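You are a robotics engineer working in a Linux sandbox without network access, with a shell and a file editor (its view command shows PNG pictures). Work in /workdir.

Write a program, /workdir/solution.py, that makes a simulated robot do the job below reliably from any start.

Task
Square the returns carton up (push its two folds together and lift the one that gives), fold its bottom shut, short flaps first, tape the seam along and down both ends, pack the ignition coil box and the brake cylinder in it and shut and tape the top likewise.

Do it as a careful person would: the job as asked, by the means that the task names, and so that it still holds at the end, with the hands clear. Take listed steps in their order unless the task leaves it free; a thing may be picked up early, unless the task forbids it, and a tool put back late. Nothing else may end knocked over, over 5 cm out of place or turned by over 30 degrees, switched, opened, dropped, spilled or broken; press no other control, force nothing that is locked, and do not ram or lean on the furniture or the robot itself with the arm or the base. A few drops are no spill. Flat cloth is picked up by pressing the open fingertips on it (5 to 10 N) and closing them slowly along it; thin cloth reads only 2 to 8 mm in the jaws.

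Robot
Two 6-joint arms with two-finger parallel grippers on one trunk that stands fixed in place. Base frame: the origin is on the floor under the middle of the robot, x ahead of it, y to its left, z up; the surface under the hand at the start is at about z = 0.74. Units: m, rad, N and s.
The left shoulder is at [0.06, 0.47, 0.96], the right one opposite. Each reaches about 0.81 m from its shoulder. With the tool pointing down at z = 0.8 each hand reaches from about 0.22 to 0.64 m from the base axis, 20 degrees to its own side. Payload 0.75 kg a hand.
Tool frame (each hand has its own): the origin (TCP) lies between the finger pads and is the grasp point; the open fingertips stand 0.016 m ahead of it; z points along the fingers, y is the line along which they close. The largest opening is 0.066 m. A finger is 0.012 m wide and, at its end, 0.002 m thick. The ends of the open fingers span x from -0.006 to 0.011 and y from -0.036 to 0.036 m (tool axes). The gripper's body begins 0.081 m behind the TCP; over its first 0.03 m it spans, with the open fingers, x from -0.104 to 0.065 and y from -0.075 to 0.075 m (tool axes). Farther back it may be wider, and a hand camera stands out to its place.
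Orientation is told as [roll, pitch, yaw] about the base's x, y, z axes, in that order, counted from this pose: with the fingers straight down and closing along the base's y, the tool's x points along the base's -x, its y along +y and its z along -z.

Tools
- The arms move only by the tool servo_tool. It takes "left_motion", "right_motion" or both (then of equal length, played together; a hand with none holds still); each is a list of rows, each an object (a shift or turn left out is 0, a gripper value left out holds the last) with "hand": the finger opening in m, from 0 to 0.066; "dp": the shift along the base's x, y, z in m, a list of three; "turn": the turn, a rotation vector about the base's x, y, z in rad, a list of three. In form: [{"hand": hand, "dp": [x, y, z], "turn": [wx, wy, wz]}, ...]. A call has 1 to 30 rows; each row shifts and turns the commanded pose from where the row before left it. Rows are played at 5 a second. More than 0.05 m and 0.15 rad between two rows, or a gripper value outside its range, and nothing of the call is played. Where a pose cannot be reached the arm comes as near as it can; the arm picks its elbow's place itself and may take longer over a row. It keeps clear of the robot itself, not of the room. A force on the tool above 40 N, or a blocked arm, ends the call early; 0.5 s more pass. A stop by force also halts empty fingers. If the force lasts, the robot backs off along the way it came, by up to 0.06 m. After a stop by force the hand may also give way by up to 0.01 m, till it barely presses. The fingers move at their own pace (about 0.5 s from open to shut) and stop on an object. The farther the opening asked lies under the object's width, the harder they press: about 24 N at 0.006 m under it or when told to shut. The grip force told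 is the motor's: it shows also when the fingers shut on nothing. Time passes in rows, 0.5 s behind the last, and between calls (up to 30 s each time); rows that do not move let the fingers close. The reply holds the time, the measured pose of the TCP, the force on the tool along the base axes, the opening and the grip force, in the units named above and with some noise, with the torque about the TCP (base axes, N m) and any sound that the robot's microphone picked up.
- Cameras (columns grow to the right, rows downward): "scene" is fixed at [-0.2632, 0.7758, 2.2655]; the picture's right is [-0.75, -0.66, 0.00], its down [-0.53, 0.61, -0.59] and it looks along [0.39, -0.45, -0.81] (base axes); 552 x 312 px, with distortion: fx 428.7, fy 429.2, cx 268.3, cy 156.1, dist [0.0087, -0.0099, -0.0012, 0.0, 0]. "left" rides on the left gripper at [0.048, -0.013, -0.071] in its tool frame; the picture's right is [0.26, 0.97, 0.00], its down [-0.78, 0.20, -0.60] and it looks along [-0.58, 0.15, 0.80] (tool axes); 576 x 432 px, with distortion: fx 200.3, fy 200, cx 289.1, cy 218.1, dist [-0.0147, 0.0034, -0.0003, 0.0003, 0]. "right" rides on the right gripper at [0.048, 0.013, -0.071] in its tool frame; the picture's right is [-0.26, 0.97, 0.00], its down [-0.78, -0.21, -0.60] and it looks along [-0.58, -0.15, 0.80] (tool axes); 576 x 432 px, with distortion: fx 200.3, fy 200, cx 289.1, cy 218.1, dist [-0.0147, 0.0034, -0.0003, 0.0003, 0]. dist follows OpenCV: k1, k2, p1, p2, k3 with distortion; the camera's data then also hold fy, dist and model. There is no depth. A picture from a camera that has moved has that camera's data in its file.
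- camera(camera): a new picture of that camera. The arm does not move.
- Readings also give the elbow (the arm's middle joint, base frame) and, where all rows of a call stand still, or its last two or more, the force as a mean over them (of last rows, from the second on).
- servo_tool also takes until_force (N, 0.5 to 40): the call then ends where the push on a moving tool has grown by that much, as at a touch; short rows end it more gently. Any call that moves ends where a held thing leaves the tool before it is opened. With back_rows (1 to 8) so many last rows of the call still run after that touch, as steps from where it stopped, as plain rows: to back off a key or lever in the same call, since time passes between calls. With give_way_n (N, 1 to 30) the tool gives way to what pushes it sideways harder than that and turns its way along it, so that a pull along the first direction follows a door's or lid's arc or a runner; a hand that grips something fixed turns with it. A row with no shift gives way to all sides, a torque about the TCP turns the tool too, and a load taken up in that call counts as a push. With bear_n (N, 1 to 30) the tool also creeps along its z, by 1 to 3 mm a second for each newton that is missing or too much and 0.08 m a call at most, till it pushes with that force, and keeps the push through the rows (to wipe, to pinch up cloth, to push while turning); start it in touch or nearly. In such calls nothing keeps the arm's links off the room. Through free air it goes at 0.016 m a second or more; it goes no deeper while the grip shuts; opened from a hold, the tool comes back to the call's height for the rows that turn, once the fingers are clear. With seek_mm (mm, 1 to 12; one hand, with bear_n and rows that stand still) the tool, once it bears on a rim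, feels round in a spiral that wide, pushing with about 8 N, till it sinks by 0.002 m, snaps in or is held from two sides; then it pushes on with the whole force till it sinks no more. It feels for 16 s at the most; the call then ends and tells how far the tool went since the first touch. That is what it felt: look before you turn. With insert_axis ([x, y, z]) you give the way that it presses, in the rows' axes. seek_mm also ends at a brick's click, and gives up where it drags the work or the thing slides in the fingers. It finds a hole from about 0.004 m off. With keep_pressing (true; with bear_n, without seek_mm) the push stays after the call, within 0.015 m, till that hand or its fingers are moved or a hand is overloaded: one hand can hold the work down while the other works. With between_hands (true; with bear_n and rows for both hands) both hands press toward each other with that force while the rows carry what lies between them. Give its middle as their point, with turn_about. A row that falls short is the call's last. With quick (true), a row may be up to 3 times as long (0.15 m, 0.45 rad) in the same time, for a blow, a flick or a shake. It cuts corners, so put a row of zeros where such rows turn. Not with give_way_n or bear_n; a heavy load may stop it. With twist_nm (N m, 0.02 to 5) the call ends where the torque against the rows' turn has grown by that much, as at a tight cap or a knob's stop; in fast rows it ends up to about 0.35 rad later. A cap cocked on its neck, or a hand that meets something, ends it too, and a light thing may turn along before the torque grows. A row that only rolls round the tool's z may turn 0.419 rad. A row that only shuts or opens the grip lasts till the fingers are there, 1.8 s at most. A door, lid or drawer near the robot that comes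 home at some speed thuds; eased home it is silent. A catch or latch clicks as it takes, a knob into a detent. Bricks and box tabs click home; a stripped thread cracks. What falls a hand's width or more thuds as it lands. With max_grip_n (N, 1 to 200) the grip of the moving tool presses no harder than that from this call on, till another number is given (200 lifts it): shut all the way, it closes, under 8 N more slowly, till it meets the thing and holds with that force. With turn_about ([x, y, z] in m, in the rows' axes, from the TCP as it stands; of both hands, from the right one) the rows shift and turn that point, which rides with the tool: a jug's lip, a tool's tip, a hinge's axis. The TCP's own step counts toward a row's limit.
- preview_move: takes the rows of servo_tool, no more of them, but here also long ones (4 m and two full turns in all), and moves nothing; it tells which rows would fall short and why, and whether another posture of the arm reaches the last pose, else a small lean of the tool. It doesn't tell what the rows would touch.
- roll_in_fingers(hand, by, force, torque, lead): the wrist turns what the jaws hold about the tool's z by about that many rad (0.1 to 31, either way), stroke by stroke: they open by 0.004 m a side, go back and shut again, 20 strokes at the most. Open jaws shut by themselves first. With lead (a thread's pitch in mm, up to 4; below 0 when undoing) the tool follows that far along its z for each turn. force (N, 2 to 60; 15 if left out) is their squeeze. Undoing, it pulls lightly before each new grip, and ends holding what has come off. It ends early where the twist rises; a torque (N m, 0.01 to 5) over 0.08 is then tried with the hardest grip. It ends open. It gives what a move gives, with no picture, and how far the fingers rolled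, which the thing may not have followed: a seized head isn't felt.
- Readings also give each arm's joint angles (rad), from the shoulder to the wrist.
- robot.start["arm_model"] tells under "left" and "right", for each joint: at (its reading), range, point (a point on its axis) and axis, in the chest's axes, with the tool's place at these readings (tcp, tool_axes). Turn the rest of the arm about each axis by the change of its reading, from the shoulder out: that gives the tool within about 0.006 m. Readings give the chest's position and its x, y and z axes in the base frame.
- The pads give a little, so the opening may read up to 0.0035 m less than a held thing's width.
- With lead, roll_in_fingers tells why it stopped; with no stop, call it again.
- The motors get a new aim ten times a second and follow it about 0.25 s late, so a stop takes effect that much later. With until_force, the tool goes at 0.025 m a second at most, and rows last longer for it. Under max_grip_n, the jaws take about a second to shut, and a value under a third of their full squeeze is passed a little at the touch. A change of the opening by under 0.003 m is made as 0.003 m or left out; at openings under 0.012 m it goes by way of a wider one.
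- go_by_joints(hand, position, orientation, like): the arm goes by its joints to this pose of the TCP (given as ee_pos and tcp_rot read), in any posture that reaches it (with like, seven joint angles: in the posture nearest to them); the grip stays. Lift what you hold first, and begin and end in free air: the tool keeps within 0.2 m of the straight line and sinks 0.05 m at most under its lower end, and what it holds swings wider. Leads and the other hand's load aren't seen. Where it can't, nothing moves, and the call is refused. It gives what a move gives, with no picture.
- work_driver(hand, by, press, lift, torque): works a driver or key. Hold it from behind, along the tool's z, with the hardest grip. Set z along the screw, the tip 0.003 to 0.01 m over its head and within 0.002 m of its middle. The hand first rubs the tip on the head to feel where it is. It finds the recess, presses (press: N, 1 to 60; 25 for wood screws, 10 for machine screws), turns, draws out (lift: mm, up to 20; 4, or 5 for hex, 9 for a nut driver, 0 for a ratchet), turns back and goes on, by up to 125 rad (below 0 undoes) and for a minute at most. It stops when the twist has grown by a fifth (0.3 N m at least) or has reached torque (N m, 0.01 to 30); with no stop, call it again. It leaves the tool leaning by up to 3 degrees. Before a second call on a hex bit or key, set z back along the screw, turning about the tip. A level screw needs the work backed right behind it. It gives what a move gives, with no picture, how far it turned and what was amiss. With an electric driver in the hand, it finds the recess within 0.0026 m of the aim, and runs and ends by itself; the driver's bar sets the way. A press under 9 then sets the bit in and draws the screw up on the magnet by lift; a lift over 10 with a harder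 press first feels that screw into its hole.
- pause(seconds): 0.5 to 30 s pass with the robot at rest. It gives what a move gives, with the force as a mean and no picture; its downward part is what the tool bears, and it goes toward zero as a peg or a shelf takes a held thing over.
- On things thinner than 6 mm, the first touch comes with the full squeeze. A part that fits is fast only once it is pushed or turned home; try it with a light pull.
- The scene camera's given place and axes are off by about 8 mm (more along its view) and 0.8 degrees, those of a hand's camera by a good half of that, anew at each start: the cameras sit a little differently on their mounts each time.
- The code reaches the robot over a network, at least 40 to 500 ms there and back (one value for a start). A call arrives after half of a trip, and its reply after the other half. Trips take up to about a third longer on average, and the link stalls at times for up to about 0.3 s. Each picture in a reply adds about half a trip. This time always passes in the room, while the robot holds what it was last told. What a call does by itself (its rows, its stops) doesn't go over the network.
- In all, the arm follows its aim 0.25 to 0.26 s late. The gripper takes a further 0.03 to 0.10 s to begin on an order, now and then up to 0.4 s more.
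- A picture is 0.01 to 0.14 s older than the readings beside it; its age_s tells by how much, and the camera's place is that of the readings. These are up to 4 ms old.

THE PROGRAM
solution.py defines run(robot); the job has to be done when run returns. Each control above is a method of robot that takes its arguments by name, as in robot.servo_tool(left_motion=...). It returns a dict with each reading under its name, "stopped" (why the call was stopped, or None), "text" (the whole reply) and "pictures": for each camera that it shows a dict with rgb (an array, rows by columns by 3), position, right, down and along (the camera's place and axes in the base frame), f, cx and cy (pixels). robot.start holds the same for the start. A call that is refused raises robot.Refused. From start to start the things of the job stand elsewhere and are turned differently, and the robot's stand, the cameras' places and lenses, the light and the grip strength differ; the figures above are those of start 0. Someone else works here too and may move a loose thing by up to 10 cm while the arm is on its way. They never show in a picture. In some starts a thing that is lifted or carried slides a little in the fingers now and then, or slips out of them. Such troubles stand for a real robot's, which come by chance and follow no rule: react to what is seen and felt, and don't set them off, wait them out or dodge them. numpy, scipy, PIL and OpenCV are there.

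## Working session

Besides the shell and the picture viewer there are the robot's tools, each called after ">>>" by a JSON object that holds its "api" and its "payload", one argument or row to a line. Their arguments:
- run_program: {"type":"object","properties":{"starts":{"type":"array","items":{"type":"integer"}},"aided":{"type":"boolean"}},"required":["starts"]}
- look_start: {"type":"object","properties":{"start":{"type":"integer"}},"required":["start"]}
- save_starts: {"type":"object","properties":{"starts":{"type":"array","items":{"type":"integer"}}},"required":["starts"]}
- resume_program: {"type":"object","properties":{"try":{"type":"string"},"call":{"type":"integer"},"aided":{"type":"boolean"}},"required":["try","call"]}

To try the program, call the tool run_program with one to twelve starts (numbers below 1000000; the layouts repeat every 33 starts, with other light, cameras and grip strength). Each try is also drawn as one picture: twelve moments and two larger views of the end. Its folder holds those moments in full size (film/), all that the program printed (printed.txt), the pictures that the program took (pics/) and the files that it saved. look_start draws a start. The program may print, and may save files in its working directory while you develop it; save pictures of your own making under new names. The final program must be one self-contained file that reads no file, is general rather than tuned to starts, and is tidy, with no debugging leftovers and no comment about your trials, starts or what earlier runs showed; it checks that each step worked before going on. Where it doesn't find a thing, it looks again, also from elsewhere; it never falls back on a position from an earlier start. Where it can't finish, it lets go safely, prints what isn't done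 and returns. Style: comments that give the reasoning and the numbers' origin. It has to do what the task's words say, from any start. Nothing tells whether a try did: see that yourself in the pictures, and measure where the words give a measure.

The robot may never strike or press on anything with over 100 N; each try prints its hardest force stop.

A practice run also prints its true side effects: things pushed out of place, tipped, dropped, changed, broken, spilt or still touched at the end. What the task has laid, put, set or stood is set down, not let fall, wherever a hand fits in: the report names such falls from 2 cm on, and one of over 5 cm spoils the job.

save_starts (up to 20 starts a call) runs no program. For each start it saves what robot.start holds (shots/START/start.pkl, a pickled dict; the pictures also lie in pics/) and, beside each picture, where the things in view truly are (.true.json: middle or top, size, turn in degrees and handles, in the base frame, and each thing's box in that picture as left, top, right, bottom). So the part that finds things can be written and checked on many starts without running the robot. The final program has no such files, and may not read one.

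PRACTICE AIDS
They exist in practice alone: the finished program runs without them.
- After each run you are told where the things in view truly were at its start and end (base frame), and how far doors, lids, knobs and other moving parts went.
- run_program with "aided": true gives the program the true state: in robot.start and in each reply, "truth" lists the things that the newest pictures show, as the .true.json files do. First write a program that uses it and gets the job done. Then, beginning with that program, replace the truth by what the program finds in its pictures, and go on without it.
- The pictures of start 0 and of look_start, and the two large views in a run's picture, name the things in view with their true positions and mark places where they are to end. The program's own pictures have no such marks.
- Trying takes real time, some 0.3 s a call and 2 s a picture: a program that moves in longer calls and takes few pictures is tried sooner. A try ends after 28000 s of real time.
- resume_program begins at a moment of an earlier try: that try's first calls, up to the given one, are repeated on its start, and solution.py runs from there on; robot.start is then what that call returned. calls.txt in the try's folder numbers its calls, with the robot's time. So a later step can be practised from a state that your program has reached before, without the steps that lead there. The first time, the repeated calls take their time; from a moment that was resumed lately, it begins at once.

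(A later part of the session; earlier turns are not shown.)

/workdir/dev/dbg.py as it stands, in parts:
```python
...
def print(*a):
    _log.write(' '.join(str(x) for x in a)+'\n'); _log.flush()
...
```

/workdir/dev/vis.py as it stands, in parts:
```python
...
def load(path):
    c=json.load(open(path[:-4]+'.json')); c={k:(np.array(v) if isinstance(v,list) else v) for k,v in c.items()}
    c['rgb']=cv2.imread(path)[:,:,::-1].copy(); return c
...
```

```bash
cd /workdir/dev; cat kin.py mo.py dbg.py lib.py b.sh l.sh
```

```text
import math
import numpy as np, cv2
from scipy.spatial.transform import Rotation as Rot
R0=np.diag([-1.,1,-1])
def R_of(rpy): return Rot.from_euler('xyz',rpy).as_matrix()@R0
def rpy_of(R): return Rot.from_matrix(R@R0).as_euler('xyz')
def Rx(a): c,s=math.cos(a),math.sin(a); return np.array([[1,0,0],[0,c,-s],[0,s,c]])
def Ry(a): c,s=math.cos(a),math.sin(a); return np.array([[c,0,s],[0,1,0],[-s,0,c]])
def Rz(a): c,s=math.cos(a),math.sin(a); return np.array([[c,-s,0],[s,c,0],[0,0,1]])
def rv(w): return Rot.from_rotvec(w).as_matrix()
def logR(R): return Rot.from_matrix(R).as_rotvec()
def unit(v): v=np.asarray(v,float); return v/np.linalg.norm(v)
def V(*a): return np.array(a,float)
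def wrap(a): return (a+np.pi)%(2*np.pi)-np.pi
SIDE={'left':1,'right':-1}
UP,UPA,FORE,HAND=math.hypot(.3,.05955),math.atan2(.05955,.3),.3,.1999
QLO=V(-3.054,-1.815,.035,-3.054,-1.832,-3.054); QHI=V(3.054,1.221,3.106,3.054,2.199,3.054)
def shoulder(h): return V(.06,.47*SIDE[h],.96)
def fk(h,q,full=False):
    m=-SIDE[h]; A=Rz(m*q[0]); e=shoulder(h)+A@Ry(q[1]+UPA)@V(0,0,UP)
    B=A@Ry(q[1]+q[2]); w=e+B[:,2]*FORE
    R=B@Rz(m*q[3])@Ry(q[4])@Rz(m*q[5]); p=w+R[:,2]*HAND
    return (p,R,e,w) if full else (p,R)
def ik(h,p,R):
    m=-SIDE[h]; w=p-R[:,2]*HAND-shoulder(h); d=np.linalg.norm(w)
    if d>UP+FORE-1e-4 or d<.06: return []
    a=math.atan2(w[1],w[0]); el=math.atan2(math.hypot(w[0],w[1]),w[2])
    up=el-math.acos((UP*UP+d*d-FORE*FORE)/(2*UP*d)); fo=el+math.acos((FORE*FORE+d*d-UP*UP)/(2*FORE*d))
    W=(Rz(a)@Ry(fo)).T@R; out=[]
    for s in (1,-1):
        q5=s*math.acos(max(-1,min(1,W[2,2])))
        q4=math.atan2(s*W[1,2],s*W[0,2]); q6=math.atan2(s*W[2,1],-s*W[2,0])
        q=V(m*a,up-UPA,fo-up+UPA,m*q4,q5,m*q6)
        if np.all(q>=QLO) and np.all(q<=QHI): out.append(q)
    return out
def frame(z,x=None,y=None):
    z=unit(z)
    if x is not None: x=unit(np.asarray(x,float)-z*np.dot(x,z)); y=np.cross(z,x)
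    else: y=unit(np.asarray(y,float)-z*np.dot(y,z)); x=np.cross(y,z)
    return np.column_stack([x,y,z])
def jac(h,q):
    p,R=fk(h,q); J=np.zeros((6,6))
    for j in range(6):
        d=np.array(q,float); d[j]+=1e-6; a,B=fk(h,d); J[:3,j]=(a-p)/1e-6; J[3:,j]=logR(B@R.T)/1e-6
    return J
L, RT = 'left', 'right'
Z = V(0, 0, 1)
TIP = .016
rad = np.radians
class Unreachable(Exception): pass
def load_terms(h, q):
    p, _, e, w = fk(h, q, True); a = -SIDE[h] * q[0]; out = V(math.cos(a), math.sin(a), 0)
    re, rw, rt = ((x - shoulder(h)) @ out for x in (e, w, p))
    g1 = .8 * re + 1.2 * rw + .4 * rt
    sag = V(0, .0223 * g1, .0168 * (rw - re + .4 * (rt - re)), 0, .0075 * (rt - rw), 0)
    return sag, V(.0028, .003 + .0127 * abs(g1), .0071, .0023, .0033, 0)
def solve(h, pose, near):
    qs = [q for q in ik(h, *pose) if q[2] > .4]
    if not qs: raise Unreachable('%s hand at %s' % (h, np.round(pose[0], 3)))
    return min(qs, key=lambda q: abs(q - near).sum())
def between(a, b, f):
    return a[0] + (b[0] - a[0]) * f, rv(logR(b[1] @ a[1].T) * f) @ a[1]
def rows_needed(a, b, step, turn):
    return int(max(np.linalg.norm(b[0] - a[0]) / step, np.linalg.norm(logR(b[1] @ a[1].T)) / turn)) + 1
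class Hands:
    def __init__(s, robot):
        s.robot, s.r = robot, robot.start
        s.q, s.lead, s.sent, s.aim = {}, {}, {}, {}
        for h in SIDE: s.resync(h)
    def pose(s, h): return np.array(s.r[h + '_ee_pos']), R_of(s.r[h + '_tcp_rot'])
    def joints(s, h): return np.delete(s.r[h + '_joint angles'], 2)
    def force(s, h): return np.array(s.r[h + '_contact_force'])
    def width(s, h): return s.r[h + '_width']
    def lag(s, h): return s.pose(h)[0] - s.aim[h][0]
    def resync(s, h, stopped=False):
        s.q[h], s.aim[h], s.lead[h] = s.joints(h), s.pose(h), np.zeros(6)
        s.sent[h] = s.pose(h) if stopped else fk(h, s.q[h] - load_terms(h, s.q[h])[0])
    def call(s, tool, **kw):
        s.r = getattr(s.robot, tool)(**kw); return s.r
    def play(s, paths, grip=None, free=False, **kw):
        n = max(len(p) for p in paths.values())
        plan = {}
        for h, path in paths.items():
            q, lead, plan[h] = s.q[h], s.lead[h], []
            for pose in list(path) + [path[-1]] * (n - len(path)):
                q1 = solve(h, pose, q)
                if abs(q1 - q).max() > 1.2: raise Unreachable('%s wrist would flip at %s' % (h, np.round(pose[0], 3)))
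                sag, band = load_terms(h, q1)
                lead = np.clip(lead + 6 * (q1 - q), -band, band); q = q1
                plan[h].append((fk(h, q + lead - sag), q, lead, pose))
        rows = {h: [] for h in paths}; last = {h: s.sent[h] for h in paths}
        for i in range(n):
            m = max(rows_needed(last[h], plan[h][i][0], .048, .145) for h in paths)
            for h in paths:
                rows[h] += [(between(last[h], plan[h][i][0], k / m), *plan[h][i][1:]) for k in range(1, m + 1)]
                last[h] = plan[h][i][0]
        done = True
        for i in range(0, len(rows[h]), 30):
            args = {}
            for h in paths:
                args[h + '_motion'] = out = []
                for pose, s.q[h], s.lead[h], s.aim[h] in rows[h][i:i + 30]:
                    out.append({'dp': (pose[0] - s.sent[h][0]).tolist(), 'turn': logR(pose[1] @ s.sent[h][1].T).tolist()})
                    s.sent[h] = pose
                if grip and h in grip and i == 0: out[0]['hand'] = float(grip[h])
            r = s.call('servo_tool', **args, **kw)
            if r['stopped'] or 'as far as the arm can' in r['text']:
                for h in paths: s.resync(h, bool(r['stopped']))
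                done = False; break
        s.report(paths)
        if done and free:
            for h in paths:
                p, R = s.pose(h); w = logR(R @ s.aim[h][1].T)
                s.sent[h] = s.sent[h][0] + .7 * s.lag(h), rv(.7 * w) @ s.sent[h][1]
        return done
    def report(s, hands): pass
    def through(s, ways, step=.03, **kw):
        """Straight lines through the given poses; both hands in step."""
        paths = {h: [s.aim[h]] for h in ways}
        for i in range(max(len(w) for w in ways.values())):
            ends = {h: (paths[h][-1], w[min(i, len(w) - 1)]) for h, w in ways.items()}
            n = max(rows_needed(a, b, step, min(.12, 8 * step)) for a, b in ends.values())
            for h, (a, b) in ends.items(): paths[h] += [between(a, b, k / n) for k in range(1, n + 1)]
        return s.play({h: p[1:] for h, p in paths.items()}, **kw)
    def to(s, poses, step=.03, **kw): return s.through({h: [p] for h, p in poses.items()}, step, **kw)
    def by(s, shifts, step=.03, **kw): return s.to({h: (s.aim[h][0] + V(*d), s.aim[h][1]) for h, d in shifts.items()}, step, **kw)
    def hold(s, hands, rows=2, **kw): return s.play({h: [s.aim[h]] * rows for h in hands}, **kw)
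    def grip(s, widths, rows=3, **kw): return s.hold(widths, rows, grip=widths, **kw)
    def swing(s, poses, **kw):
        """Evenly in the joints, which gets round the wrist's limits."""
        ends = {}
        for h, pose in poses.items():
            qs = [q for q in ik(h, *pose) if q[2] > .4 and q[4] * s.q[h][4] > 0]
            if not qs: raise Unreachable('%s hand at %s' % (h, np.round(pose[0], 3)))
            ends[h] = qs[0]
        n = 1
        while True:
            paths = {h: [fk(h, s.q[h] + (q - s.q[h]) * k / n) for k in range(n + 1)] for h, q in ends.items()}
            if all(rows_needed(a, b, .04, .135) == 1 for p in paths.values() for a, b in zip(p, p[1:])) and all(abs(q - s.q[h]).max() / n < .3 for h, q in ends.items()): break
            n += 1 + n // 6
        return s.play({h: p[1:] for h, p in paths.items()}, **kw)
np.set_printoptions(suppress=True,precision=4,linewidth=200)
_log=open('log.txt','w')
def print(*a):
    _log.write(' '.join(str(x) for x in a)+'\n'); _log.flush()
class Dbg(Hands):
    verbose=True; quiet=False
    def __init__(s,robot):
        s.T={}; s.seen=[]; s.n=0; super().__init__(robot); s.note(s.r)
    def note(s,r):
        t=r.get('truth') or []
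        for x in t: s.T[x['name'].replace('returns carton ','')]=x
        s.seen=[x['name'].replace('returns carton ','') for x in t]
    def call(s,tool,**kw):
        r=super().call(tool,**kw); s.note(r); s.n+=1
        x=[l for l in r['text'].split('\n') if l and not l.startswith(('left_','right_','chest','t: ','truth')) and 'joints allow' not in l]
        if x: print('  NOTE',x)
        return r
    def cam(s,c):
        r=s.robot.camera(camera=c); s.note(r); s.n+=1; return r['pictures'][c]
    def state(s):
        T=s.T; o=''
        if 'inside' in s.seen: o+=' c%s y%g'%(str(T['inside']['top']).replace('0.','.').replace(' ',''),T['inside']['yaw']+90)
        for n in ['left wall','right wall','back wall']:
            if n in s.seen: o+=' W%g'%round(T[n]['now'] if n!='back wall' else 180-T[n]['now'],1); break
        for e in ['bottom','top']:
            o+=' '+e[0]+':'+','.join('%s%d'%(w[0],round(T[w+' '+e+' flap']['now'])) for w in ['left','right','front','back'] if w+' '+e+' flap' in s.seen)
        return o
    def report(s,hands):
        if s.quiet: return
        o='#%d t%.0f'%(s.n,s.r['t']); f=lambda v:','.join('%d'%round(x) for x in v)
        for h in hands:
            p,R=s.pose(h); o+=' %s(%s) e%s r%.0f F%s w%.0f'%(h[0].upper(),f(p*1000),f(s.lag(h)*1000),np.degrees(np.linalg.norm(logR(R@s.aim[h][1].T))),f(s.force(h)),s.width(h)*1000)
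        print(o+(s.state() if s.verbose else ''))
d=np.radians
B={}
def box(b):
    B['c']=np.array(b.T['inside']['top'])+V(0,0,.003); B['R']=Rz(d(b.T['inside']['yaw']+90))
def W(tip,R): R=B['R']@R; return B['c']+B['R']@tip-R[:,2]*TIP,R
def fork(a,dl=65,r=.05,ins=.035,back=0,dz=0):
    u=V(-np.sin(d(a)),0,np.cos(d(a))); z=-(u*np.cos(d(dl))+V(0,-1,0)*np.sin(d(dl)))
    return W(V(.087,-.119+ins,.004+dz)+u*r-z*back,frame(z,x=u))
def poke(h,s,a,r,y=0,e=55,off=.004,lead=0):
    a=d(a)
    return W(V(s*(.087-r*np.sin(a)+off*np.cos(a)-lead),y,.004+r*np.cos(a)+off*np.sin(a)),frame(V(0,-SIDE[h]*np.cos(d(e)),-np.sin(d(e))),x=Z))
def gun(b,tag=''):
    if 'red tape gun' not in b.seen: print('   gun unseen'); return
    g=b.T['red tape gun']; p,R=b.pose(RT); c=np.array(g['centre']); h=np.array(g['handles'][0])
    e=R.T@unit(c-h)
    print('   gun',tag,'H',np.round(R.T@(h-p),3),'alpha %.1f'%np.degrees(math.atan2(e[0],e[2])),'inpl %.1f'%np.degrees(abs(np.arcsin(e[1]))-.1808),g['foot_top_z'],b.r['right_torque'],np.round(b.joints(RT),1))
def gpose(c,m,th,lat=0):
    th=d(th); gx=-(np.cos(th)*m+np.sin(th)*Z); gy=-np.sin(th)*m+np.cos(th)*Z
    R=rv(m*lat)@frame(gx,y=-gy)
    return c-R@V(.004,.035,.234),R
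def goj(b,h,pose,sign=1):
    q=[q for q in ik(h,*pose) if q[4]*sign>0][0]
    b.call('go_by_joints',hand=h,position=pose[0].tolist(),orientation=rpy_of(pose[1]).tolist(),like=np.insert(q,2,0).tolist()); b.resync(h); b.report([h])
def forkL(a,dl=65,r=.05,ins=.035,back=0,dz=0):
    u=V(np.sin(d(a)),0,np.cos(d(a))); z=-(u*np.cos(d(dl))+V(0,1,0)*np.sin(d(dl)))
    return W(V(-.087,.119-ins,.004+dz)+u*r-z*back,frame(z,x=u))
def getgun(b):
    H=V(.472,-.642,.769); R=R_of([0,0,np.pi]); b.quiet=True
    b.swing({RT:(V(.42,-.45,1.02),R0)})
    b.swing({RT:(H+V(0,0,.14),R)},grip={RT:.05},free=True); b.cam(RT)
    b.to({RT:(H+V(0,0,.03),R)},free=True); b.by({RT:(0,0,-.06)},step=.004,until_force=7); z=b.pose(RT)[0][2]
    b.to({RT:(V(H[0],H[1],z+.012),R)},step=.01); b.grip({RT:0},5)
    b.by({RT:(.02,0,.30)},step=.012)
    b.to({RT:(b.aim[RT][0]+V(-.03,0,0),Ry(-d(22))@R)}); b.quiet=False
    b.swing({RT:(V(.40,-.45,1.08),R0)}); gun(b)
def roller(b,pr=True):
    if 'red tape gun' not in b.seen: print('   gun unseen'); return
    g=b.T['red tape gun']; p,R=b.pose(RT); c=np.array(g['centre']); h=np.array(g['handles'][0])
    e=unit(c-h); n=unit(np.cross(e,R[:,1])); gx=rv(-n*.1808)@e; gy=np.cross(n,gx)
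    r=h+.234*gx-.033*gy; c0=np.array(b.T['inside']['top'])+V(0,0,.003); Rb=Rz(d(b.T['inside']['yaw']+90))
    o=Rb.T@(r-c0); a=-Rb.T@gx
    if pr: print('     roller',np.round(o*1000),'th %.0f lat %.0f'%(np.degrees(math.atan2(a[2],-a[1])),np.degrees(a[0])),'blade',np.round(1000*Rb.T@(h+.223*gx-.01*gy-c0))[1:])
    return o
def rot_about_roller(b,dth,shift=V(0,0,0),n=3):
    p,R=b.aim[RT]; r=p+R@V(.004,.035,.234); ax=B['R']@V(1,0,0); o=[]
    for k in range(1,n+1):
        Q=rv(ax*d(dth)*k/n); o.append((r+shift*k/n+Q@(p-r),Q@R))
    return o
def gpose2(c,m,th,al):
    th=d(th); gx=-(np.cos(th)*m+np.sin(th)*Z); gy=-np.sin(th)*m+np.cos(th)*Z
    R=frame(gx,y=gy)
    return c-R@V(0,-.033,.234),R@Ry(-d(al))
def getgun0(b,H=V(.472,-.642,.769),yaw=0,tilt=42):
    R=R_of([0,0,yaw]); b.quiet=True
    b.swing({RT:(V(.42,-.45,1.02),R0)})
    b.swing({RT:(H+V(0,0,.14),R)},grip={RT:.05},free=True); b.cam(RT)
    b.to({RT:(H+V(0,0,.03),R)},free=True); b.to({RT:(V(H[0],H[1],.748),R)},step=.006); z=b.pose(RT)[0][2]; print('touch',z)
    b.to({RT:(V(H[0],H[1],z+.012),R)},step=.01); b.grip({RT:0},5)
    b.by({RT:(.02,0,.30)},step=.012); b.quiet=False; gun(b,'hang')
    b.to({RT:(V(.42,-.55,1.08),Ry(-d(tilt))@R0)}); gun(b,'tilt')
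def alpha(b):
    g=b.T['red tape gun']; p,R=b.pose(RT); e=R.T@unit(np.array(g['centre'])-g['handles'][0]); return np.degrees(math.atan2(e[0],e[2]))
#!/bin/bash
cd /workdir/dev; cat kin.py mo.py dbg.py "$@" > ../solution.py; python3 -m py_compile ../solution.py
#!/bin/bash
d=$(ls -d /workdir/runs/* | tail -1); n=$(basename $d | cut -c1-3); for d in /workdir/runs/${n}_*; do echo == $d; cat $d/log.txt $d/printed.txt; tail -1 $d/calls.txt; done
```

```bash
cd /workdir/dev; for f in sq0.py t17.py t25.py t26.py t31.py t32.py t33.py col.py vis.py crop.py; do echo "### $f"; cat $f; done
```

```text
### sq0.py
TIP=.016
def square0(b):
    A=V(.352,.055,.74); B=V(.352,-.185,.743); C=V(.352,-.355,.75)
    t=np.radians(38)
    RL=frame(V(0,-np.sin(t),-np.cos(t)),x=V(0,-1,0)); R1=frame(V(0,np.sin(t),-np.cos(t)),x=V(0,1,0))
    def tcp(tip,R): return tip-R[:,2]*TIP
    b.play({L:b.jpath(L,tcp(A+V(0,.02,.04),RL),RL),Rr:b.jpath(Rr,tcp(C+V(0,-.02,.03),R1),R1)},hand={L:.05,Rr:.05})
    for h in (L,Rr):
        b.by(h,(0,0,-.06),step=.004,until_force=7)
        b.by(h,(0,0,.003))
    b.by(L,(0,-.018,0),step=.005)
    b.by(Rr,(0,.018,0),step=.005)
    for i in range(4): b.by(Rr,(0,.003,0))
    p0=b.cmd[Rr][0]
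    for a in [4,8,12,20,30,40,50,60,70,80,90]:
        a=np.radians(a); b.line(Rr,p0+.17*V(0,1-np.cos(a),np.sin(a)),step=.008)
    b.by(Rr,(0,-.06,0.02),step=.008)
    w=.03
    def RR(e): return frame(V(0,np.cos(e),-np.sin(e)),x=V(-1,0,0))
    def tcpR(T1,e): return T1+w/2*V(0,np.sin(e),np.cos(e))-RR(e)[:,2]*TIP
    e0=np.radians(45)
    B=V(.363,-.184,.744)
    def at(a):
        f=np.radians(a); e=max(e0,f/2); d1=w/(2*np.sin(f/2))+.002 if a>=90 else np.interp(a,[0,15,90],[.01,.02,w*.707+.002])
        T1=B+(.172-np.interp(a,[70,90],[0,.007])-d1)*V(0,-np.cos(f),np.sin(f))+.004*V(0,-np.sin(f),-np.cos(f))*min(1,a/30)
        return tcpR(T1,e),RR(e)
    p,R=at(26)
    b.line(Rr,p+V(0,-.04,.1),hand={Rr:w}); b.joint(Rr,p+V(0,-.04,0),R)
    for a in [26,40,50,60,70,80,90,97,105,110,120,130,140,150]:
        b.line(Rr,*at(a),step=.008)
        if a==97: b.by(L,(0,.10,.2))
    for a in [140,130,120,110,100]: b.line(Rr,at(a)[0]+V(0,-.002,.012),at(a)[1],step=.008)
    b.by(Rr,(0,-.03,0.06),step=.008)
### t17.py
TIP=.016
def RP(p,sx=-1):
    p=np.radians(p); return frame(V(np.cos(p),0,-np.sin(p)),x=sx*V(np.sin(p),0,np.cos(p)))
def run(robot):
    b=Bot(robot)
    b.cam('scene')
    yl,yr=.061,-.183
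    p0=32
    g=V(.252,0,.86); R=RP(p0)
    b.both((V(.3,.15,1.03),b.cmd[L][1]),(V(.3,-.25,1.03),b.cmd[Rr][1]),quiet=True)
    pre=g-R[:,2]*.07
    b.play({L:b.jpath(L,pre+V(0,yl,.1),R),Rr:b.jpath(Rr,pre+V(0,yr,.1),R)},hand={L:.05,Rr:.05},quiet=True)
    b.both((pre+V(0,yl,0),R),(pre+V(0,yr,0),R),quiet=True)
    b.both((g+V(0,yl,0),R),(g+V(0,yr,0),R),step=.01)
    b.play({L:[b.cmd[L]]*4,Rr:[b.cmd[Rr]]*4},hand={L:0,Rr:0})
    P={L:[],Rr:[]}
    for a in np.arange(3,91,3):
        t=np.radians(a); d=Ry(t)@(g-V(.495,0,.74))
        x=np.interp(a,[0,45,90],[.252,.29,.37]); q=V(x,0,.74+d[2]+.025*min(1,a/30)); R=RP(p0+a)
        P[L].append((q+V(0,yl+.06*a/90,0),R)); P[Rr].append((q+V(0,yr+.06*a/90,0),R))
    b.play(P); print('   ',b.box())
    for i in range(4):
        b.both((b.cmd[L][0]-V(0,0,.008),R),(b.cmd[Rr][0]-V(0,0,.008),R),step=.004); print('   ',b.box())
    b.play({L:[b.cmd[L]]*3,Rr:[b.cmd[Rr]]*3},hand={L:.04,Rr:.04}); print('   ',b.box())
    b.both((b.cmd[L][0]+V(0,0,.06),RP(90)),(b.cmd[Rr][0]+V(0,0,.06),RP(90))); 
    b.cam('scene'); print('   ',b.box(),b.T['inside'])
    c=np.array(b.T['inside']['top']); yaw=np.radians(b.T['inside']['yaw']+90)
    Rb=Rz(yaw)
    def at(h,a,r):
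        s=SIDE[h]; a=np.radians(a); R=Rb@Rx(-s*np.radians(20))@RP(70)
        tip=c+Rb@V(.025,s*(.122-r*np.sin(a)+.004*np.cos(a)),r*np.cos(a)+.004*np.sin(a))
        return tip-R[:,2]*TIP,R
    b.both(at(L,-20,.13),at(Rr,-20,.13),hand={L:0,Rr:0})
    b.both(at(L,-25,.06),at(Rr,-25,.06))
    for a in [-10,0,15,30,45,60,75,90]:
        b.both(at(L,a,.055),at(Rr,a,.055),step=.006); print('      ',b.box()[:40])
    for a in [60,30,0]:
        b.both(at(L,a,.055),at(Rr,a,.055),step=.006)
    for a in [30,60,90,110,125,135,145]:
        b.both(at(L,a,.055),at(Rr,a,.055),step=.006); print('      ',b.box()[:40])
    b.cam('scene')
    b.both((b.cmd[L][0]+V(0,0.01,.06),b.cmd[L][1]),(b.cmd[Rr][0]+V(0,-.01,.06),b.cmd[Rr][1]),step=.01)
    b.both((b.cmd[L][0]+V(0,0.06,.1),b.cmd[L][1]),(b.cmd[Rr][0]+V(0,-.06,.1),b.cmd[Rr][1]))
    b.cam('scene'); print('   ',b.box(),b.T['inside'])
### t25.py
d=np.radians
def run(robot):
    b=Dbg(robot); b.cam('scene')
    B={}
    def box():
        B['c']=np.array(b.T['inside']['top'])+V(0,0,.003); B['R']=Rz(d(b.T['inside']['yaw']+90))
    box()
    def W(tip,R): R=B['R']@R; return B['c']+B['R']@tip-R[:,2]*TIP,R
    def fork(a,dl=65,r=.05,ins=.035,back=0,dz=0):
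        u=V(-np.sin(d(a)),0,np.cos(d(a))); z=-(u*np.cos(d(dl))+V(0,-1,0)*np.sin(d(dl)))
        return W(V(.087,-.119+ins,.004+dz)+u*r-z*back,frame(z,x=u))
    def poke(h,s,a,r,y=0,e=55,off=.004,lead=0):
        a=d(a)
        return W(V(s*(.087-r*np.sin(a)+off*np.cos(a)-lead),y,.004+r*np.cos(a)+off*np.sin(a)),frame(V(0,-SIDE[h]*np.cos(d(e)),-np.sin(d(e))),x=Z))
    b.swing({RT:fork(0,back=.09),L:poke(L,-1,12,.14)},grip={RT:.04,L:0},free=True)
    b.to({RT:fork(0,back=.05)},free=True)
    b.to({RT:fork(0)},step=.012); b.grip({RT:0},4); b.cam('scene'); b.cam(RT)
    b.to({L:poke(L,-1,20,.07)})
    for a in [0,-30,-60,-80]:
        b.to({L:poke(L,-1,a,.06,off=-.004)},step=.01)
    b.hold([L],10)
    b.through({L:[poke(L,-1,-25,.06),poke(L,-1,-10,.13)]},step=.015); b.cam('scene')
    R=Rx(d(-25))@Ry(d(-18))@R0
    def hold(z): return W(V(-.01,-.058,z)-R@V(0,-.034,0),R)
    b.swing({L:hold(.11)},grip={L:.066},free=True)
    b.to({L:hold(.04)},free=True); b.to({L:hold(-.002)},step=.008); b.cam('scene'); b.cam(L)
    for a0,a1 in [(0,20),(20,40),(40,55),(55,65)]:
        b.through({RT:[fork(a) for a in np.linspace(a0,a1,5)[1:]]})
    b.cam('scene')
    b.by({L:(-.035,.04,.11)},step=.015); b.cam('scene')
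### t26.py
def run(robot):
    b=Dbg(robot); b.cam('scene'); box(b)
    R=frame(V(0,-np.cos(d(55)),-np.sin(d(55))),x=Z); y=.02
    def P(x,z): return W(V(x+.033,y,z),R)
    b.swing({L:forkL(-32,back=.11)},grip={L:.045},free=True)
    b.to({L:forkL(-32,back=.05)},free=True); b.to({L:forkL(-32)},step=.012); b.grip({L:0},4)
    for a0,a1 in [(-32,0),(0,30),(30,55),(55,72)]:
        b.through({L:[forkL(a) for a in np.linspace(a0,a1,6)[1:]]})
    b.hold([L],15); b.cam('scene')
    b.through({L:[forkL(a) for a in (65,55,45,38)]}); b.grip({L:.025})
    b.to({L:forkL(38,back=.06)},step=.01); b.to({L:forkL(38,back=.1,dz=.03)})
    b.swing({L:P(-.06,.11)},grip={L:.066},free=True)
    b.to({L:P(-.06,.05)},step=.012); b.to({L:P(-.028,.048)},step=.008)
    b.cam('scene'); b.cam(L)
    b.to({L:P(-.03,.035)},step=.005);b.to({L:P(-.033,.02)},step=.005)
    new=dict(B); B['c']=V(.339,.009,.924); B['R']=Rz(d(-2))
    b.to({RT:fork(62)},grip={RT:.02},step=.002)
    b.to({RT:fork(62,back=.03)},step=.008);b.to({RT:fork(62,back=.06)},step=.008); b.to({RT:fork(62,back=.13)})
    B.update(new)
    for z in (.01,.002,-.004): b.to({L:P(-.033,z)},step=.005)
    b.cam('scene'); b.cam(L); b.cam(RT)
    getgun(b); b.cam('scene')
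### t31.py
def run(robot):
    b=Dbg(robot); b.cam('scene'); box(b)
    b.by({L:(0,0,-.008)},step=.004)
    for i in range(3): b.by({L:(-.026,-.04,0)},step=.006)
    getgun0(b); b.cam(RT); b.cam('scene'); box(b); al=alpha(b)
    m=B['R']@V(0,-1,0); off=V(0,0,0)
    def G(y,z,th): return gpose2(B['c']+B['R']@(V(0,y,z)+off),m,th,al)
    b.swing({RT:G(-.10,.08,72)},free=True); b.cam(RT)
    b.to({RT:G(-.075,.05,72)},step=.01,free=True)
    o=roller(b); off=V(0,-.075,.05)-o
    b.to({RT:G(-.075,.04,72)},step=.01); roller(b)
    for y,z in [(-.075,.008),(-.12,.008),(-.14,.005),(-.14,-.02),(-.16,.05)]:
        b.to({RT:G(y,z,72)},step=.004); roller(b)
    b.cam('scene')
    b.by({RT:(0,-.08,0)})
    b.by({L:(0,0,.06)},step=.01,free=True); box(b)
    az,el=45,42
    R=frame(-V(-np.sin(d(az))*np.cos(d(el)),np.cos(d(az))*np.cos(d(el)),np.sin(d(el))),x=-Z)
    b.swing({L:W(V(-.06,.09,.07),R)},grip={L:0},free=True)
    b.to({L:W(V(-.06,.09,.02),R)},free=True); b.to({L:W(V(-.06,.09,-.004),R)},step=.004); b.cam(L)
    for i in range(4): b.by({L:(.002,-.037,0)},step=.006)
    b.cam('scene')
### t32.py
def run(robot):
    b=Dbg(robot); b.cam('scene'); box(b)
    b.by({L:(0,0,.07)},step=.01,free=True); b.by({L:(0,.1,0)},free=True); b.cam('scene'); box(b)
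    R=frame(V(0,-np.cos(d(35)),-np.sin(d(35))),x=-Z)
    b.swing({L:W(V(0,.19,.04),R)},free=True); b.to({L:W(V(0,.15,-.05),R)},free=True)
    b.to({L:W(V(0,.124,-.05),R)},step=.006)
    B['c']=V(.305,-.235,B['c'][2]); B['R']=Rz(d(3))
    b.to({L:W(V(0,.124,-.05),R)},step=.008); b.by({L:(0,.04,0)}); b.by({L:(0,.03,.12)}); b.cam('scene'); box(b)
    az,el=50,48
    R=frame(-V(-np.sin(d(az))*np.cos(d(el)),np.cos(d(az))*np.cos(d(el)),np.sin(d(el))),x=-Z)
    b.swing({L:W(V(-.062,.095,.07),R)},grip={L:0},free=True)
    b.to({L:W(V(-.062,.095,.02),R)},free=True); b.to({L:W(V(-.062,.095,-.010),R)},step=.004)
    b.cam(RT); al=alpha(b); print(al)
    m=B['R']@V(0,-1,0); off=V(0,0,0)
    def G(y,z,th): return gpose2(B['c']+B['R']@(V(0,y,z)+off),m,th,al)
    b.to({RT:G(.155,.07,72)},free=True); roller(b)
    b.to({RT:G(.155,-.04,93)},step=.01,free=True)
    o=roller(b); off=V(0,.155,-.04)-o; b.cam(L); b.cam('scene')
    for y,z,th in [(.115,-.043,93),(.115,-.025,93),(.115,-.008,90),(.14,-.005,88),(.14,.028,72),(.112,.028,70),(.112,.008,70),(.06,.008,60),(0,.008,50),(-.06,.008,40),(-.12,.008,35),(-.145,.008,35),(-.145,-.012,35),(-.115,-.015,35),(-.115,-.03,35),(-.115,-.045,35),(-.12,-.045,50),(-.125,-.045,62)]:
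        b.to({RT:G(y,z,th)},step=.004); roller(b)
    b.to({RT:G(-.19,-.03,62)},step=.01); b.to({RT:G(-.25,.05,62)},step=.02)
    b.by({L:(-.02,.02,.08)},step=.01); b.by({L:(0,.15,0)})
    b.cam('scene'); b.cam(L)
### t33.py
import pickle
MOUNT={L:(V(.048,-.013,-.071),np.array([[.2553,-.776,-.5768],[.9668,.2043,.1531],[0,-.5969,.8024]])),RT:(V(.048,.013,-.071),np.array([[-.2553,-.776,-.5768],[.9668,-.2043,-.1531],[0,-.5969,.8024]]))}
def run(robot):
    b=Dbg(robot); b.quiet=True; rng=np.random.default_rng(1); data=[]
    park={h:(V(.36,.40*SIDE[h],1.08),R0) for h in SIDE}
    b.swing(park); b.cam('scene')
    for h in SIDE:
        b.swing({h:(V(.3,.1*SIDE[h],1.1),R0)}); b.cam(h)
        c=V(*b.T['returns carton']['centre'])+Rz(d(b.T['returns carton']['yaw']+90))@V(0,-.085,0)
        n=0
        while n<22:
            q=rng.uniform([-.2,-.6,.5,-1.5,.25,-2.6],[1.5,.9,2.5,1.5,2.1,2.6]); p,R,e,w=fk(h,q,True)
            cam=p+R@MOUNT[h][0]; v=(R@MOUNT[h][1]).T@(c-cam)
            if not(.90<p[2]<1.15 and .15<p[0]<.46 and w[2]>.98 and .22<np.linalg.norm(v)<.42 and v[2]>0 and abs(v[0]/v[2])<.5 and -.75<v[1]/v[2]<-.3 and np.linalg.norm(w-shoulder(h))<.58 and p[1]*SIDE[h]>-.2 and cam[2]>.93): continue
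            if min(fk(h,b.q[h]+(q-b.q[h])*t)[0][2] for t in np.linspace(0,1,10))<.89 or max(fk(h,b.q[h]+(q-b.q[h])*t)[0][0] for t in np.linspace(0,1,10))>.5: continue
            q0=b.q[h]; b.swing({h:(p,R)}); b.hold([h],2); r=b.r
            pic=b.cam(h); n+=1
            data.append(dict(h=h,q0=q0,q=b.joints(h),sent=b.sent[h],F=b.force(h),T=r[h+'_torque'],pose=b.pose(h),pic=pic,truth=dict(b.T)))
        b.swing({h:(V(.3,.1*SIDE[h],1.1),R0)}); b.swing({h:park[h]})
    pickle.dump(data,open('data.pkl','wb'))
### col.py
"""Offline clearance model: gripper as sampled convex lumps, carton as boxes."""
from kin import *
from scipy.spatial import cKDTree
import itertools
def hexa(a,b):
    """lump between two rectangles (x0,x1,y0,y1,z)"""
    return np.array([[r[i],r[j],r[4]] for r in (a,b) for i in (0,1) for j in (2,3)])
def lumps(w,h='right'):
    o={}
    for s in (1,-1):
        y=lambda t0,t1:(s*(w/2+t0),s*(w/2+t1))
        o['tip%+d'%s]=hexa((-.006,.007,*y(0,.002),.016),(-.009,.010,*y(0,.006),.006))
        o['fin%+d'%s]=hexa((-.009,.010,*y(0,.006),.006),(-.027,.027,*y(.003,.026),-.047))
        o['base%+d'%s]=hexa((-.027,.027,*y(.003,.026),-.047),(-.027,.027,*y(-.003,.022),-.081))
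    o['rail']=hexa((-.022,.022,-.075,.075,-.081),(-.022,.022,-.075,.075,-.111))
    o['motor']=hexa((-.03,.03,-.033,.033,-.09),(-.035,.035,-.035,.035,-.20))
    o['mount']=hexa((-.09,0,-.032,.032,-.098),(-.104,0,-.032,.032,-.145))
    c=-.013*SIDE[h]
    o['cam']=hexa((.035,.065,c-.015,c+.015,-.072),(.03,.065,c-.015,c+.015,-.11))
    return o
_g=np.array([(a,b,c) for a,b,c in itertools.product(np.linspace(0,1,13),repeat=3) if min(a,b,c)==0 or max(a,b,c)==1])
_W=np.stack([(_g[:,0] if k&4 else 1-_g[:,0])*(_g[:,1] if k&2 else 1-_g[:,1])*(_g[:,2] if k&1 else 1-_g[:,2]) for k in range(8)],1)
def cloud(h,p,R,w,arm=True):
    o={k:(_W@v)@R.T+p for k,v in lumps(w,h).items()}
    return o
def boxd(P,c,R,half):
    q=np.abs((P-c)@R)-half; return np.linalg.norm(np.maximum(q,0),axis=1)+np.minimum(q.max(1),0)
def carton(c,yaw=0,ang=(0,0,0,0)):
    """standing carton, c = middle of its mouth at the short hinges; ang = left,right,near,far in degrees"""
    Rb=Rz(yaw); o={}
    for n,d,a,hl,off,dz in (('l',V(0,1,0),ang[0],.082,.122,0),('r',V(0,-1,0),ang[1],.082,.122,0),('n',V(-1,0,0),ang[2],.119,.087,.004),('f',V(1,0,0),ang[3],.119,.087,.004)):
        a=np.radians(a); e=np.cross(V(0,0,1),d); u=V(0,0,1)*np.cos(a)-d*np.sin(a); hinge=d*off+V(0,0,dz)
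        o['flap '+n]=(c+Rb@(hinge+u*.0425),Rb@np.column_stack([e,u,np.cross(e,u)]),V(hl,.0425,.002))
        o['wall '+n]=(c+Rb@(hinge-V(0,0,.047+dz)),Rb@np.column_stack([e,V(0,0,1),d]),V(hl+.003,.047+dz,.002))
    return o
ROOM={'table':(V(.5,0,.64),np.eye(3),V(1,1,.1)),'platform':(V(-.1,0,.815),np.eye(3),V(.285,.6,.035))}
def clear(cl,obs,lim=.015):
    o=[]
    for n,bx in obs.items():
        for k,P in cl.items():
            d=boxd(P,*bx).min()
            if d<lim: o.append('%s~%s %d'%(k,n,round(d*1000)))
    return o
def hands(a,b):
    best=(9,)
    for k,P in a.items():
        t=cKDTree(P)
        for m,Q in b.items():
            d=t.query(Q)[0].min()
            if d<best[0]: best=(d,k,m)
    return '%s~%s %d'%(best[1],best[2],round(best[0]*1000))
### vis.py
import json, cv2, numpy as np
def load(path):
    c=json.load(open(path[:-4]+'.json')); c={k:(np.array(v) if isinstance(v,list) else v) for k,v in c.items()}
    c['rgb']=cv2.imread(path)[:,:,::-1].copy(); return c
def proj(c,P):
    d=np.asarray(P,float)-c['position']; z=d@c['along']; x=d@c['right']/z; y=d@c['down']/z
    k1,k2,p1,p2,k3=c['dist']; r=np.minimum(x*x+y*y,6); g=1+r*(k1+r*(k2+r*k3))
    u=c['cx']+c['f']*(x*g+2*p1*x*y+p2*(r+2*x*x)); v=c['cy']+c['fy']*(y*g+p1*(r+2*y*y)+2*p2*x*y)
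    return np.stack([np.where(z>0,u,-1e4),np.where(z>0,v,-1e4)],-1)
def ortho(c,z,x0,x1,y0,y1,res,grid=0.02):
    xs=np.arange(x0,x1,res); ys=np.arange(y1,y0,-res); X,Y=np.meshgrid(xs,ys)
    uv=proj(c,np.stack([X,Y,X*0+z],-1)).astype(np.float32)
    im=cv2.remap(c['rgb'][:,:,::-1],uv[...,0],uv[...,1],cv2.INTER_CUBIC)
    if grid:
        o=im.copy()
        for x in np.arange(np.ceil(x0/grid)*grid,x1,grid):
            u=int(round((x-x0)/res)); cv2.line(o,(u,0),(u,len(ys)),(255,255,0),1); cv2.putText(im,'%.2f'%x,(u-14,12),0,.38,(255,255,255),1)
        for y in np.arange(np.ceil(y0/grid)*grid,y1,grid):
            v=int(round((y1-y)/res)); cv2.line(o,(0,v),(len(xs),v),(255,255,0),1); cv2.putText(im,'%.2f'%y,(0,v),0,.38,(255,255,255),1)
        im=cv2.addWeighted(im,.75,o,.25,0)
    return im
### crop.py
import sys,glob,cv2,numpy as np
# crop.py run cols [prefix..]: scene pictures are cropped and enlarged to the wrist cameras' size
d=sorted(glob.glob('/workdir/runs/%03d_*'%int(sys.argv[1].split(':')[0])))
d=d[int(sys.argv[1].split(':')[1])] if ':' in sys.argv[1] else d[0]
cols=int(sys.argv[2]); pre=sys.argv[3:]
fs=[f for p in pre for f in sorted(glob.glob(d+'/pics/%s*.png'%p))] if pre else [f for f in sorted(glob.glob(d+'/pics/*.png')) if '/000_' not in f]
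ims=[]
for f in fs:
    a=cv2.imread(f)
    if 'scene' in f: a=a[60:240,180:420]
    a=cv2.resize(a,(480,360),interpolation=cv2.INTER_CUBIC if 'scene' in f else cv2.INTER_AREA)
    cv2.putText(a,f.split('/')[-1][:-4],(4,14),0,.5,(0,255,255),1); ims.append(a)
while len(ims)%cols: ims.append(np.zeros_like(ims[0]))
cv2.imwrite('/workdir/view/a.png',np.vstack([np.hstack(ims[i:i+cols]) for i in range(0,len(ims),cols)]))
```

```bash
cd /workdir; python3 -c "
import json
t=json.load(open('shots/0/pics/000_scene.true.json'))
for x in t['things']: print(x)
"; ls shots/0/pics; cat shots/0/pics/000_left.json
```

```text
{'name': 'returns carton', 'centre': [0.352, -0.065, 0.742], 'size': [0.24, 0.101, 0.004], 'yaw': -90.0, 'tilt': 0, 'foot_top_z': [0.74, 0.743]}
{'name': 'ignition coil box', 'centre': [0.461, 0.373, 0.767], 'size': [0.11, 0.05, 0.055], 'yaw': -166.0, 'tilt': 0, 'foot_top_z': [0.74, 0.795], 'box': [182, 207, 214, 234]}
{'name': 'returns carton inside', 'top': [0.307, -0.065, 0.828], 'size': [0.228, 0.158], 'yaw': -90.0}
{'name': 'brake cylinder', 'centre': [0.409, 0.245, 0.763], 'size': [0.092, 0.038, 0.046], 'yaw': 80.0, 'tilt': 0, 'foot_top_z': [0.74, 0.786], 'box': [221, 199, 238, 215]}
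{'name': 'returns carton left wall', 'centre': [0.352, -0.03, 0.749], 'moves': 'turns', 'axis': [-1.0, 0.0, 0.0], 'pivot': [0.352, -0.115, 0.75], 'now': 2.0, 'shut_open': [90.0, 0.0], 'box': [265, 155, 307, 193]}
{'name': 'returns carton left bottom flap', 'centre': [0.262, -0.03, 0.749], 'handles': [[0.227, -0.057, 0.75]], 'moves': 'turns', 'axis': [0.0, -1.0, 0.03], 'pivot': [0.305, -0.03, 0.749], 'now': 0.0, 'shut_open': [90.0, 0.0], 'box': [282, 167, 323, 204]}
{'name': 'returns carton front bottom flap', 'centre': [0.258, -0.065, 0.742], 'handles': [[0.223, -0.026, 0.742]], 'moves': 'turns', 'axis': [0.0, 1.0, 0.0], 'pivot': [0.301, -0.065, 0.742], 'now': 0.0, 'shut_open': [90.0, 0.0], 'box': [283, 168, 333, 205]}
{'name': 'returns carton left top flap', 'centre': [0.442, -0.03, 0.749], 'handles': [[0.477, -0.03, 0.749]], 'moves': 'turns', 'axis': [0.0, 1.0, -0.03], 'pivot': [0.399, -0.03, 0.749], 'now': 0.0, 'shut_open': [90.0, 0.0], 'box': [253, 145, 290, 179]}
{'name': 'returns carton front top flap', 'centre': [0.446, -0.065, 0.742], 'handles': [[0.481, -0.065, 0.742]], 'moves': 'turns', 'axis': [0.0, -1.0, 0.0], 'pivot': [0.403, -0.065, 0.742], 'now': 0.0, 'shut_open': [90.0, 0.0], 'box': [255, 144, 290, 178]}
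{'name': 'returns carton back wall', 'centre': [0.352, -0.235, 0.752], 'moves': 'turns', 'axis': [-1.0, 0.0, 0.0], 'pivot': [0.352, -0.355, 0.75], 'now': 178.0, 'shut_open': [90.0, 0.0], 'box': [290, 123, 341, 168]}
{'name': 'returns carton back bottom flap', 'centre': [0.258, -0.235, 0.752], 'handles': [[0.223, -0.274, 0.752]], 'moves': 'turns', 'axis': [0.0, -1.0, 0.0], 'pivot': [0.301, -0.235, 0.752], 'now': 0.0, 'shut_open': [90.0, 0.0], 'box': [309, 135, 356, 178]}
{'name': 'returns carton back top flap', 'centre': [0.446, -0.235, 0.752], 'handles': [[0.481, -0.235, 0.752]], 'moves': 'turns', 'axis': [0.0, 1.0, 0.0], 'pivot': [0.403, -0.235, 0.752], 'now': 0.0, 'shut_open': [90.0, 0.0], 'box': [276, 115, 322, 154]}
{'name': 'carton leaflet', 'centre': [0.682, -0.15, 0.873], 'size': [0.42, 0.193, 0.265], 'yaw': -90.0, 'tilt': 0, 'foot_top_z': [0.74, 1.005], 'box': [200, 48, 289, 147]}
000_left.json
000_left.png
000_left.true.json
000_right.json
000_right.png
000_right.true.json
000_scene.json
000_scene.png
000_scene.true.json
{"position": [0.2856, 0.2364, 1.118], "right": [-0.2552, 0.9668, 0.0105], "down": [0.7825, 0.2001, 0.5897], "along": [0.568, 0.1587, -0.8076], "f": 200.3, "cx": 289.1, "cy": 218.1, "fy": 200.0, "dist": [-0.0147, 0.0034, -0.0003, 0.0003, 0], "model": "radial", "age_s": 0.038}
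```

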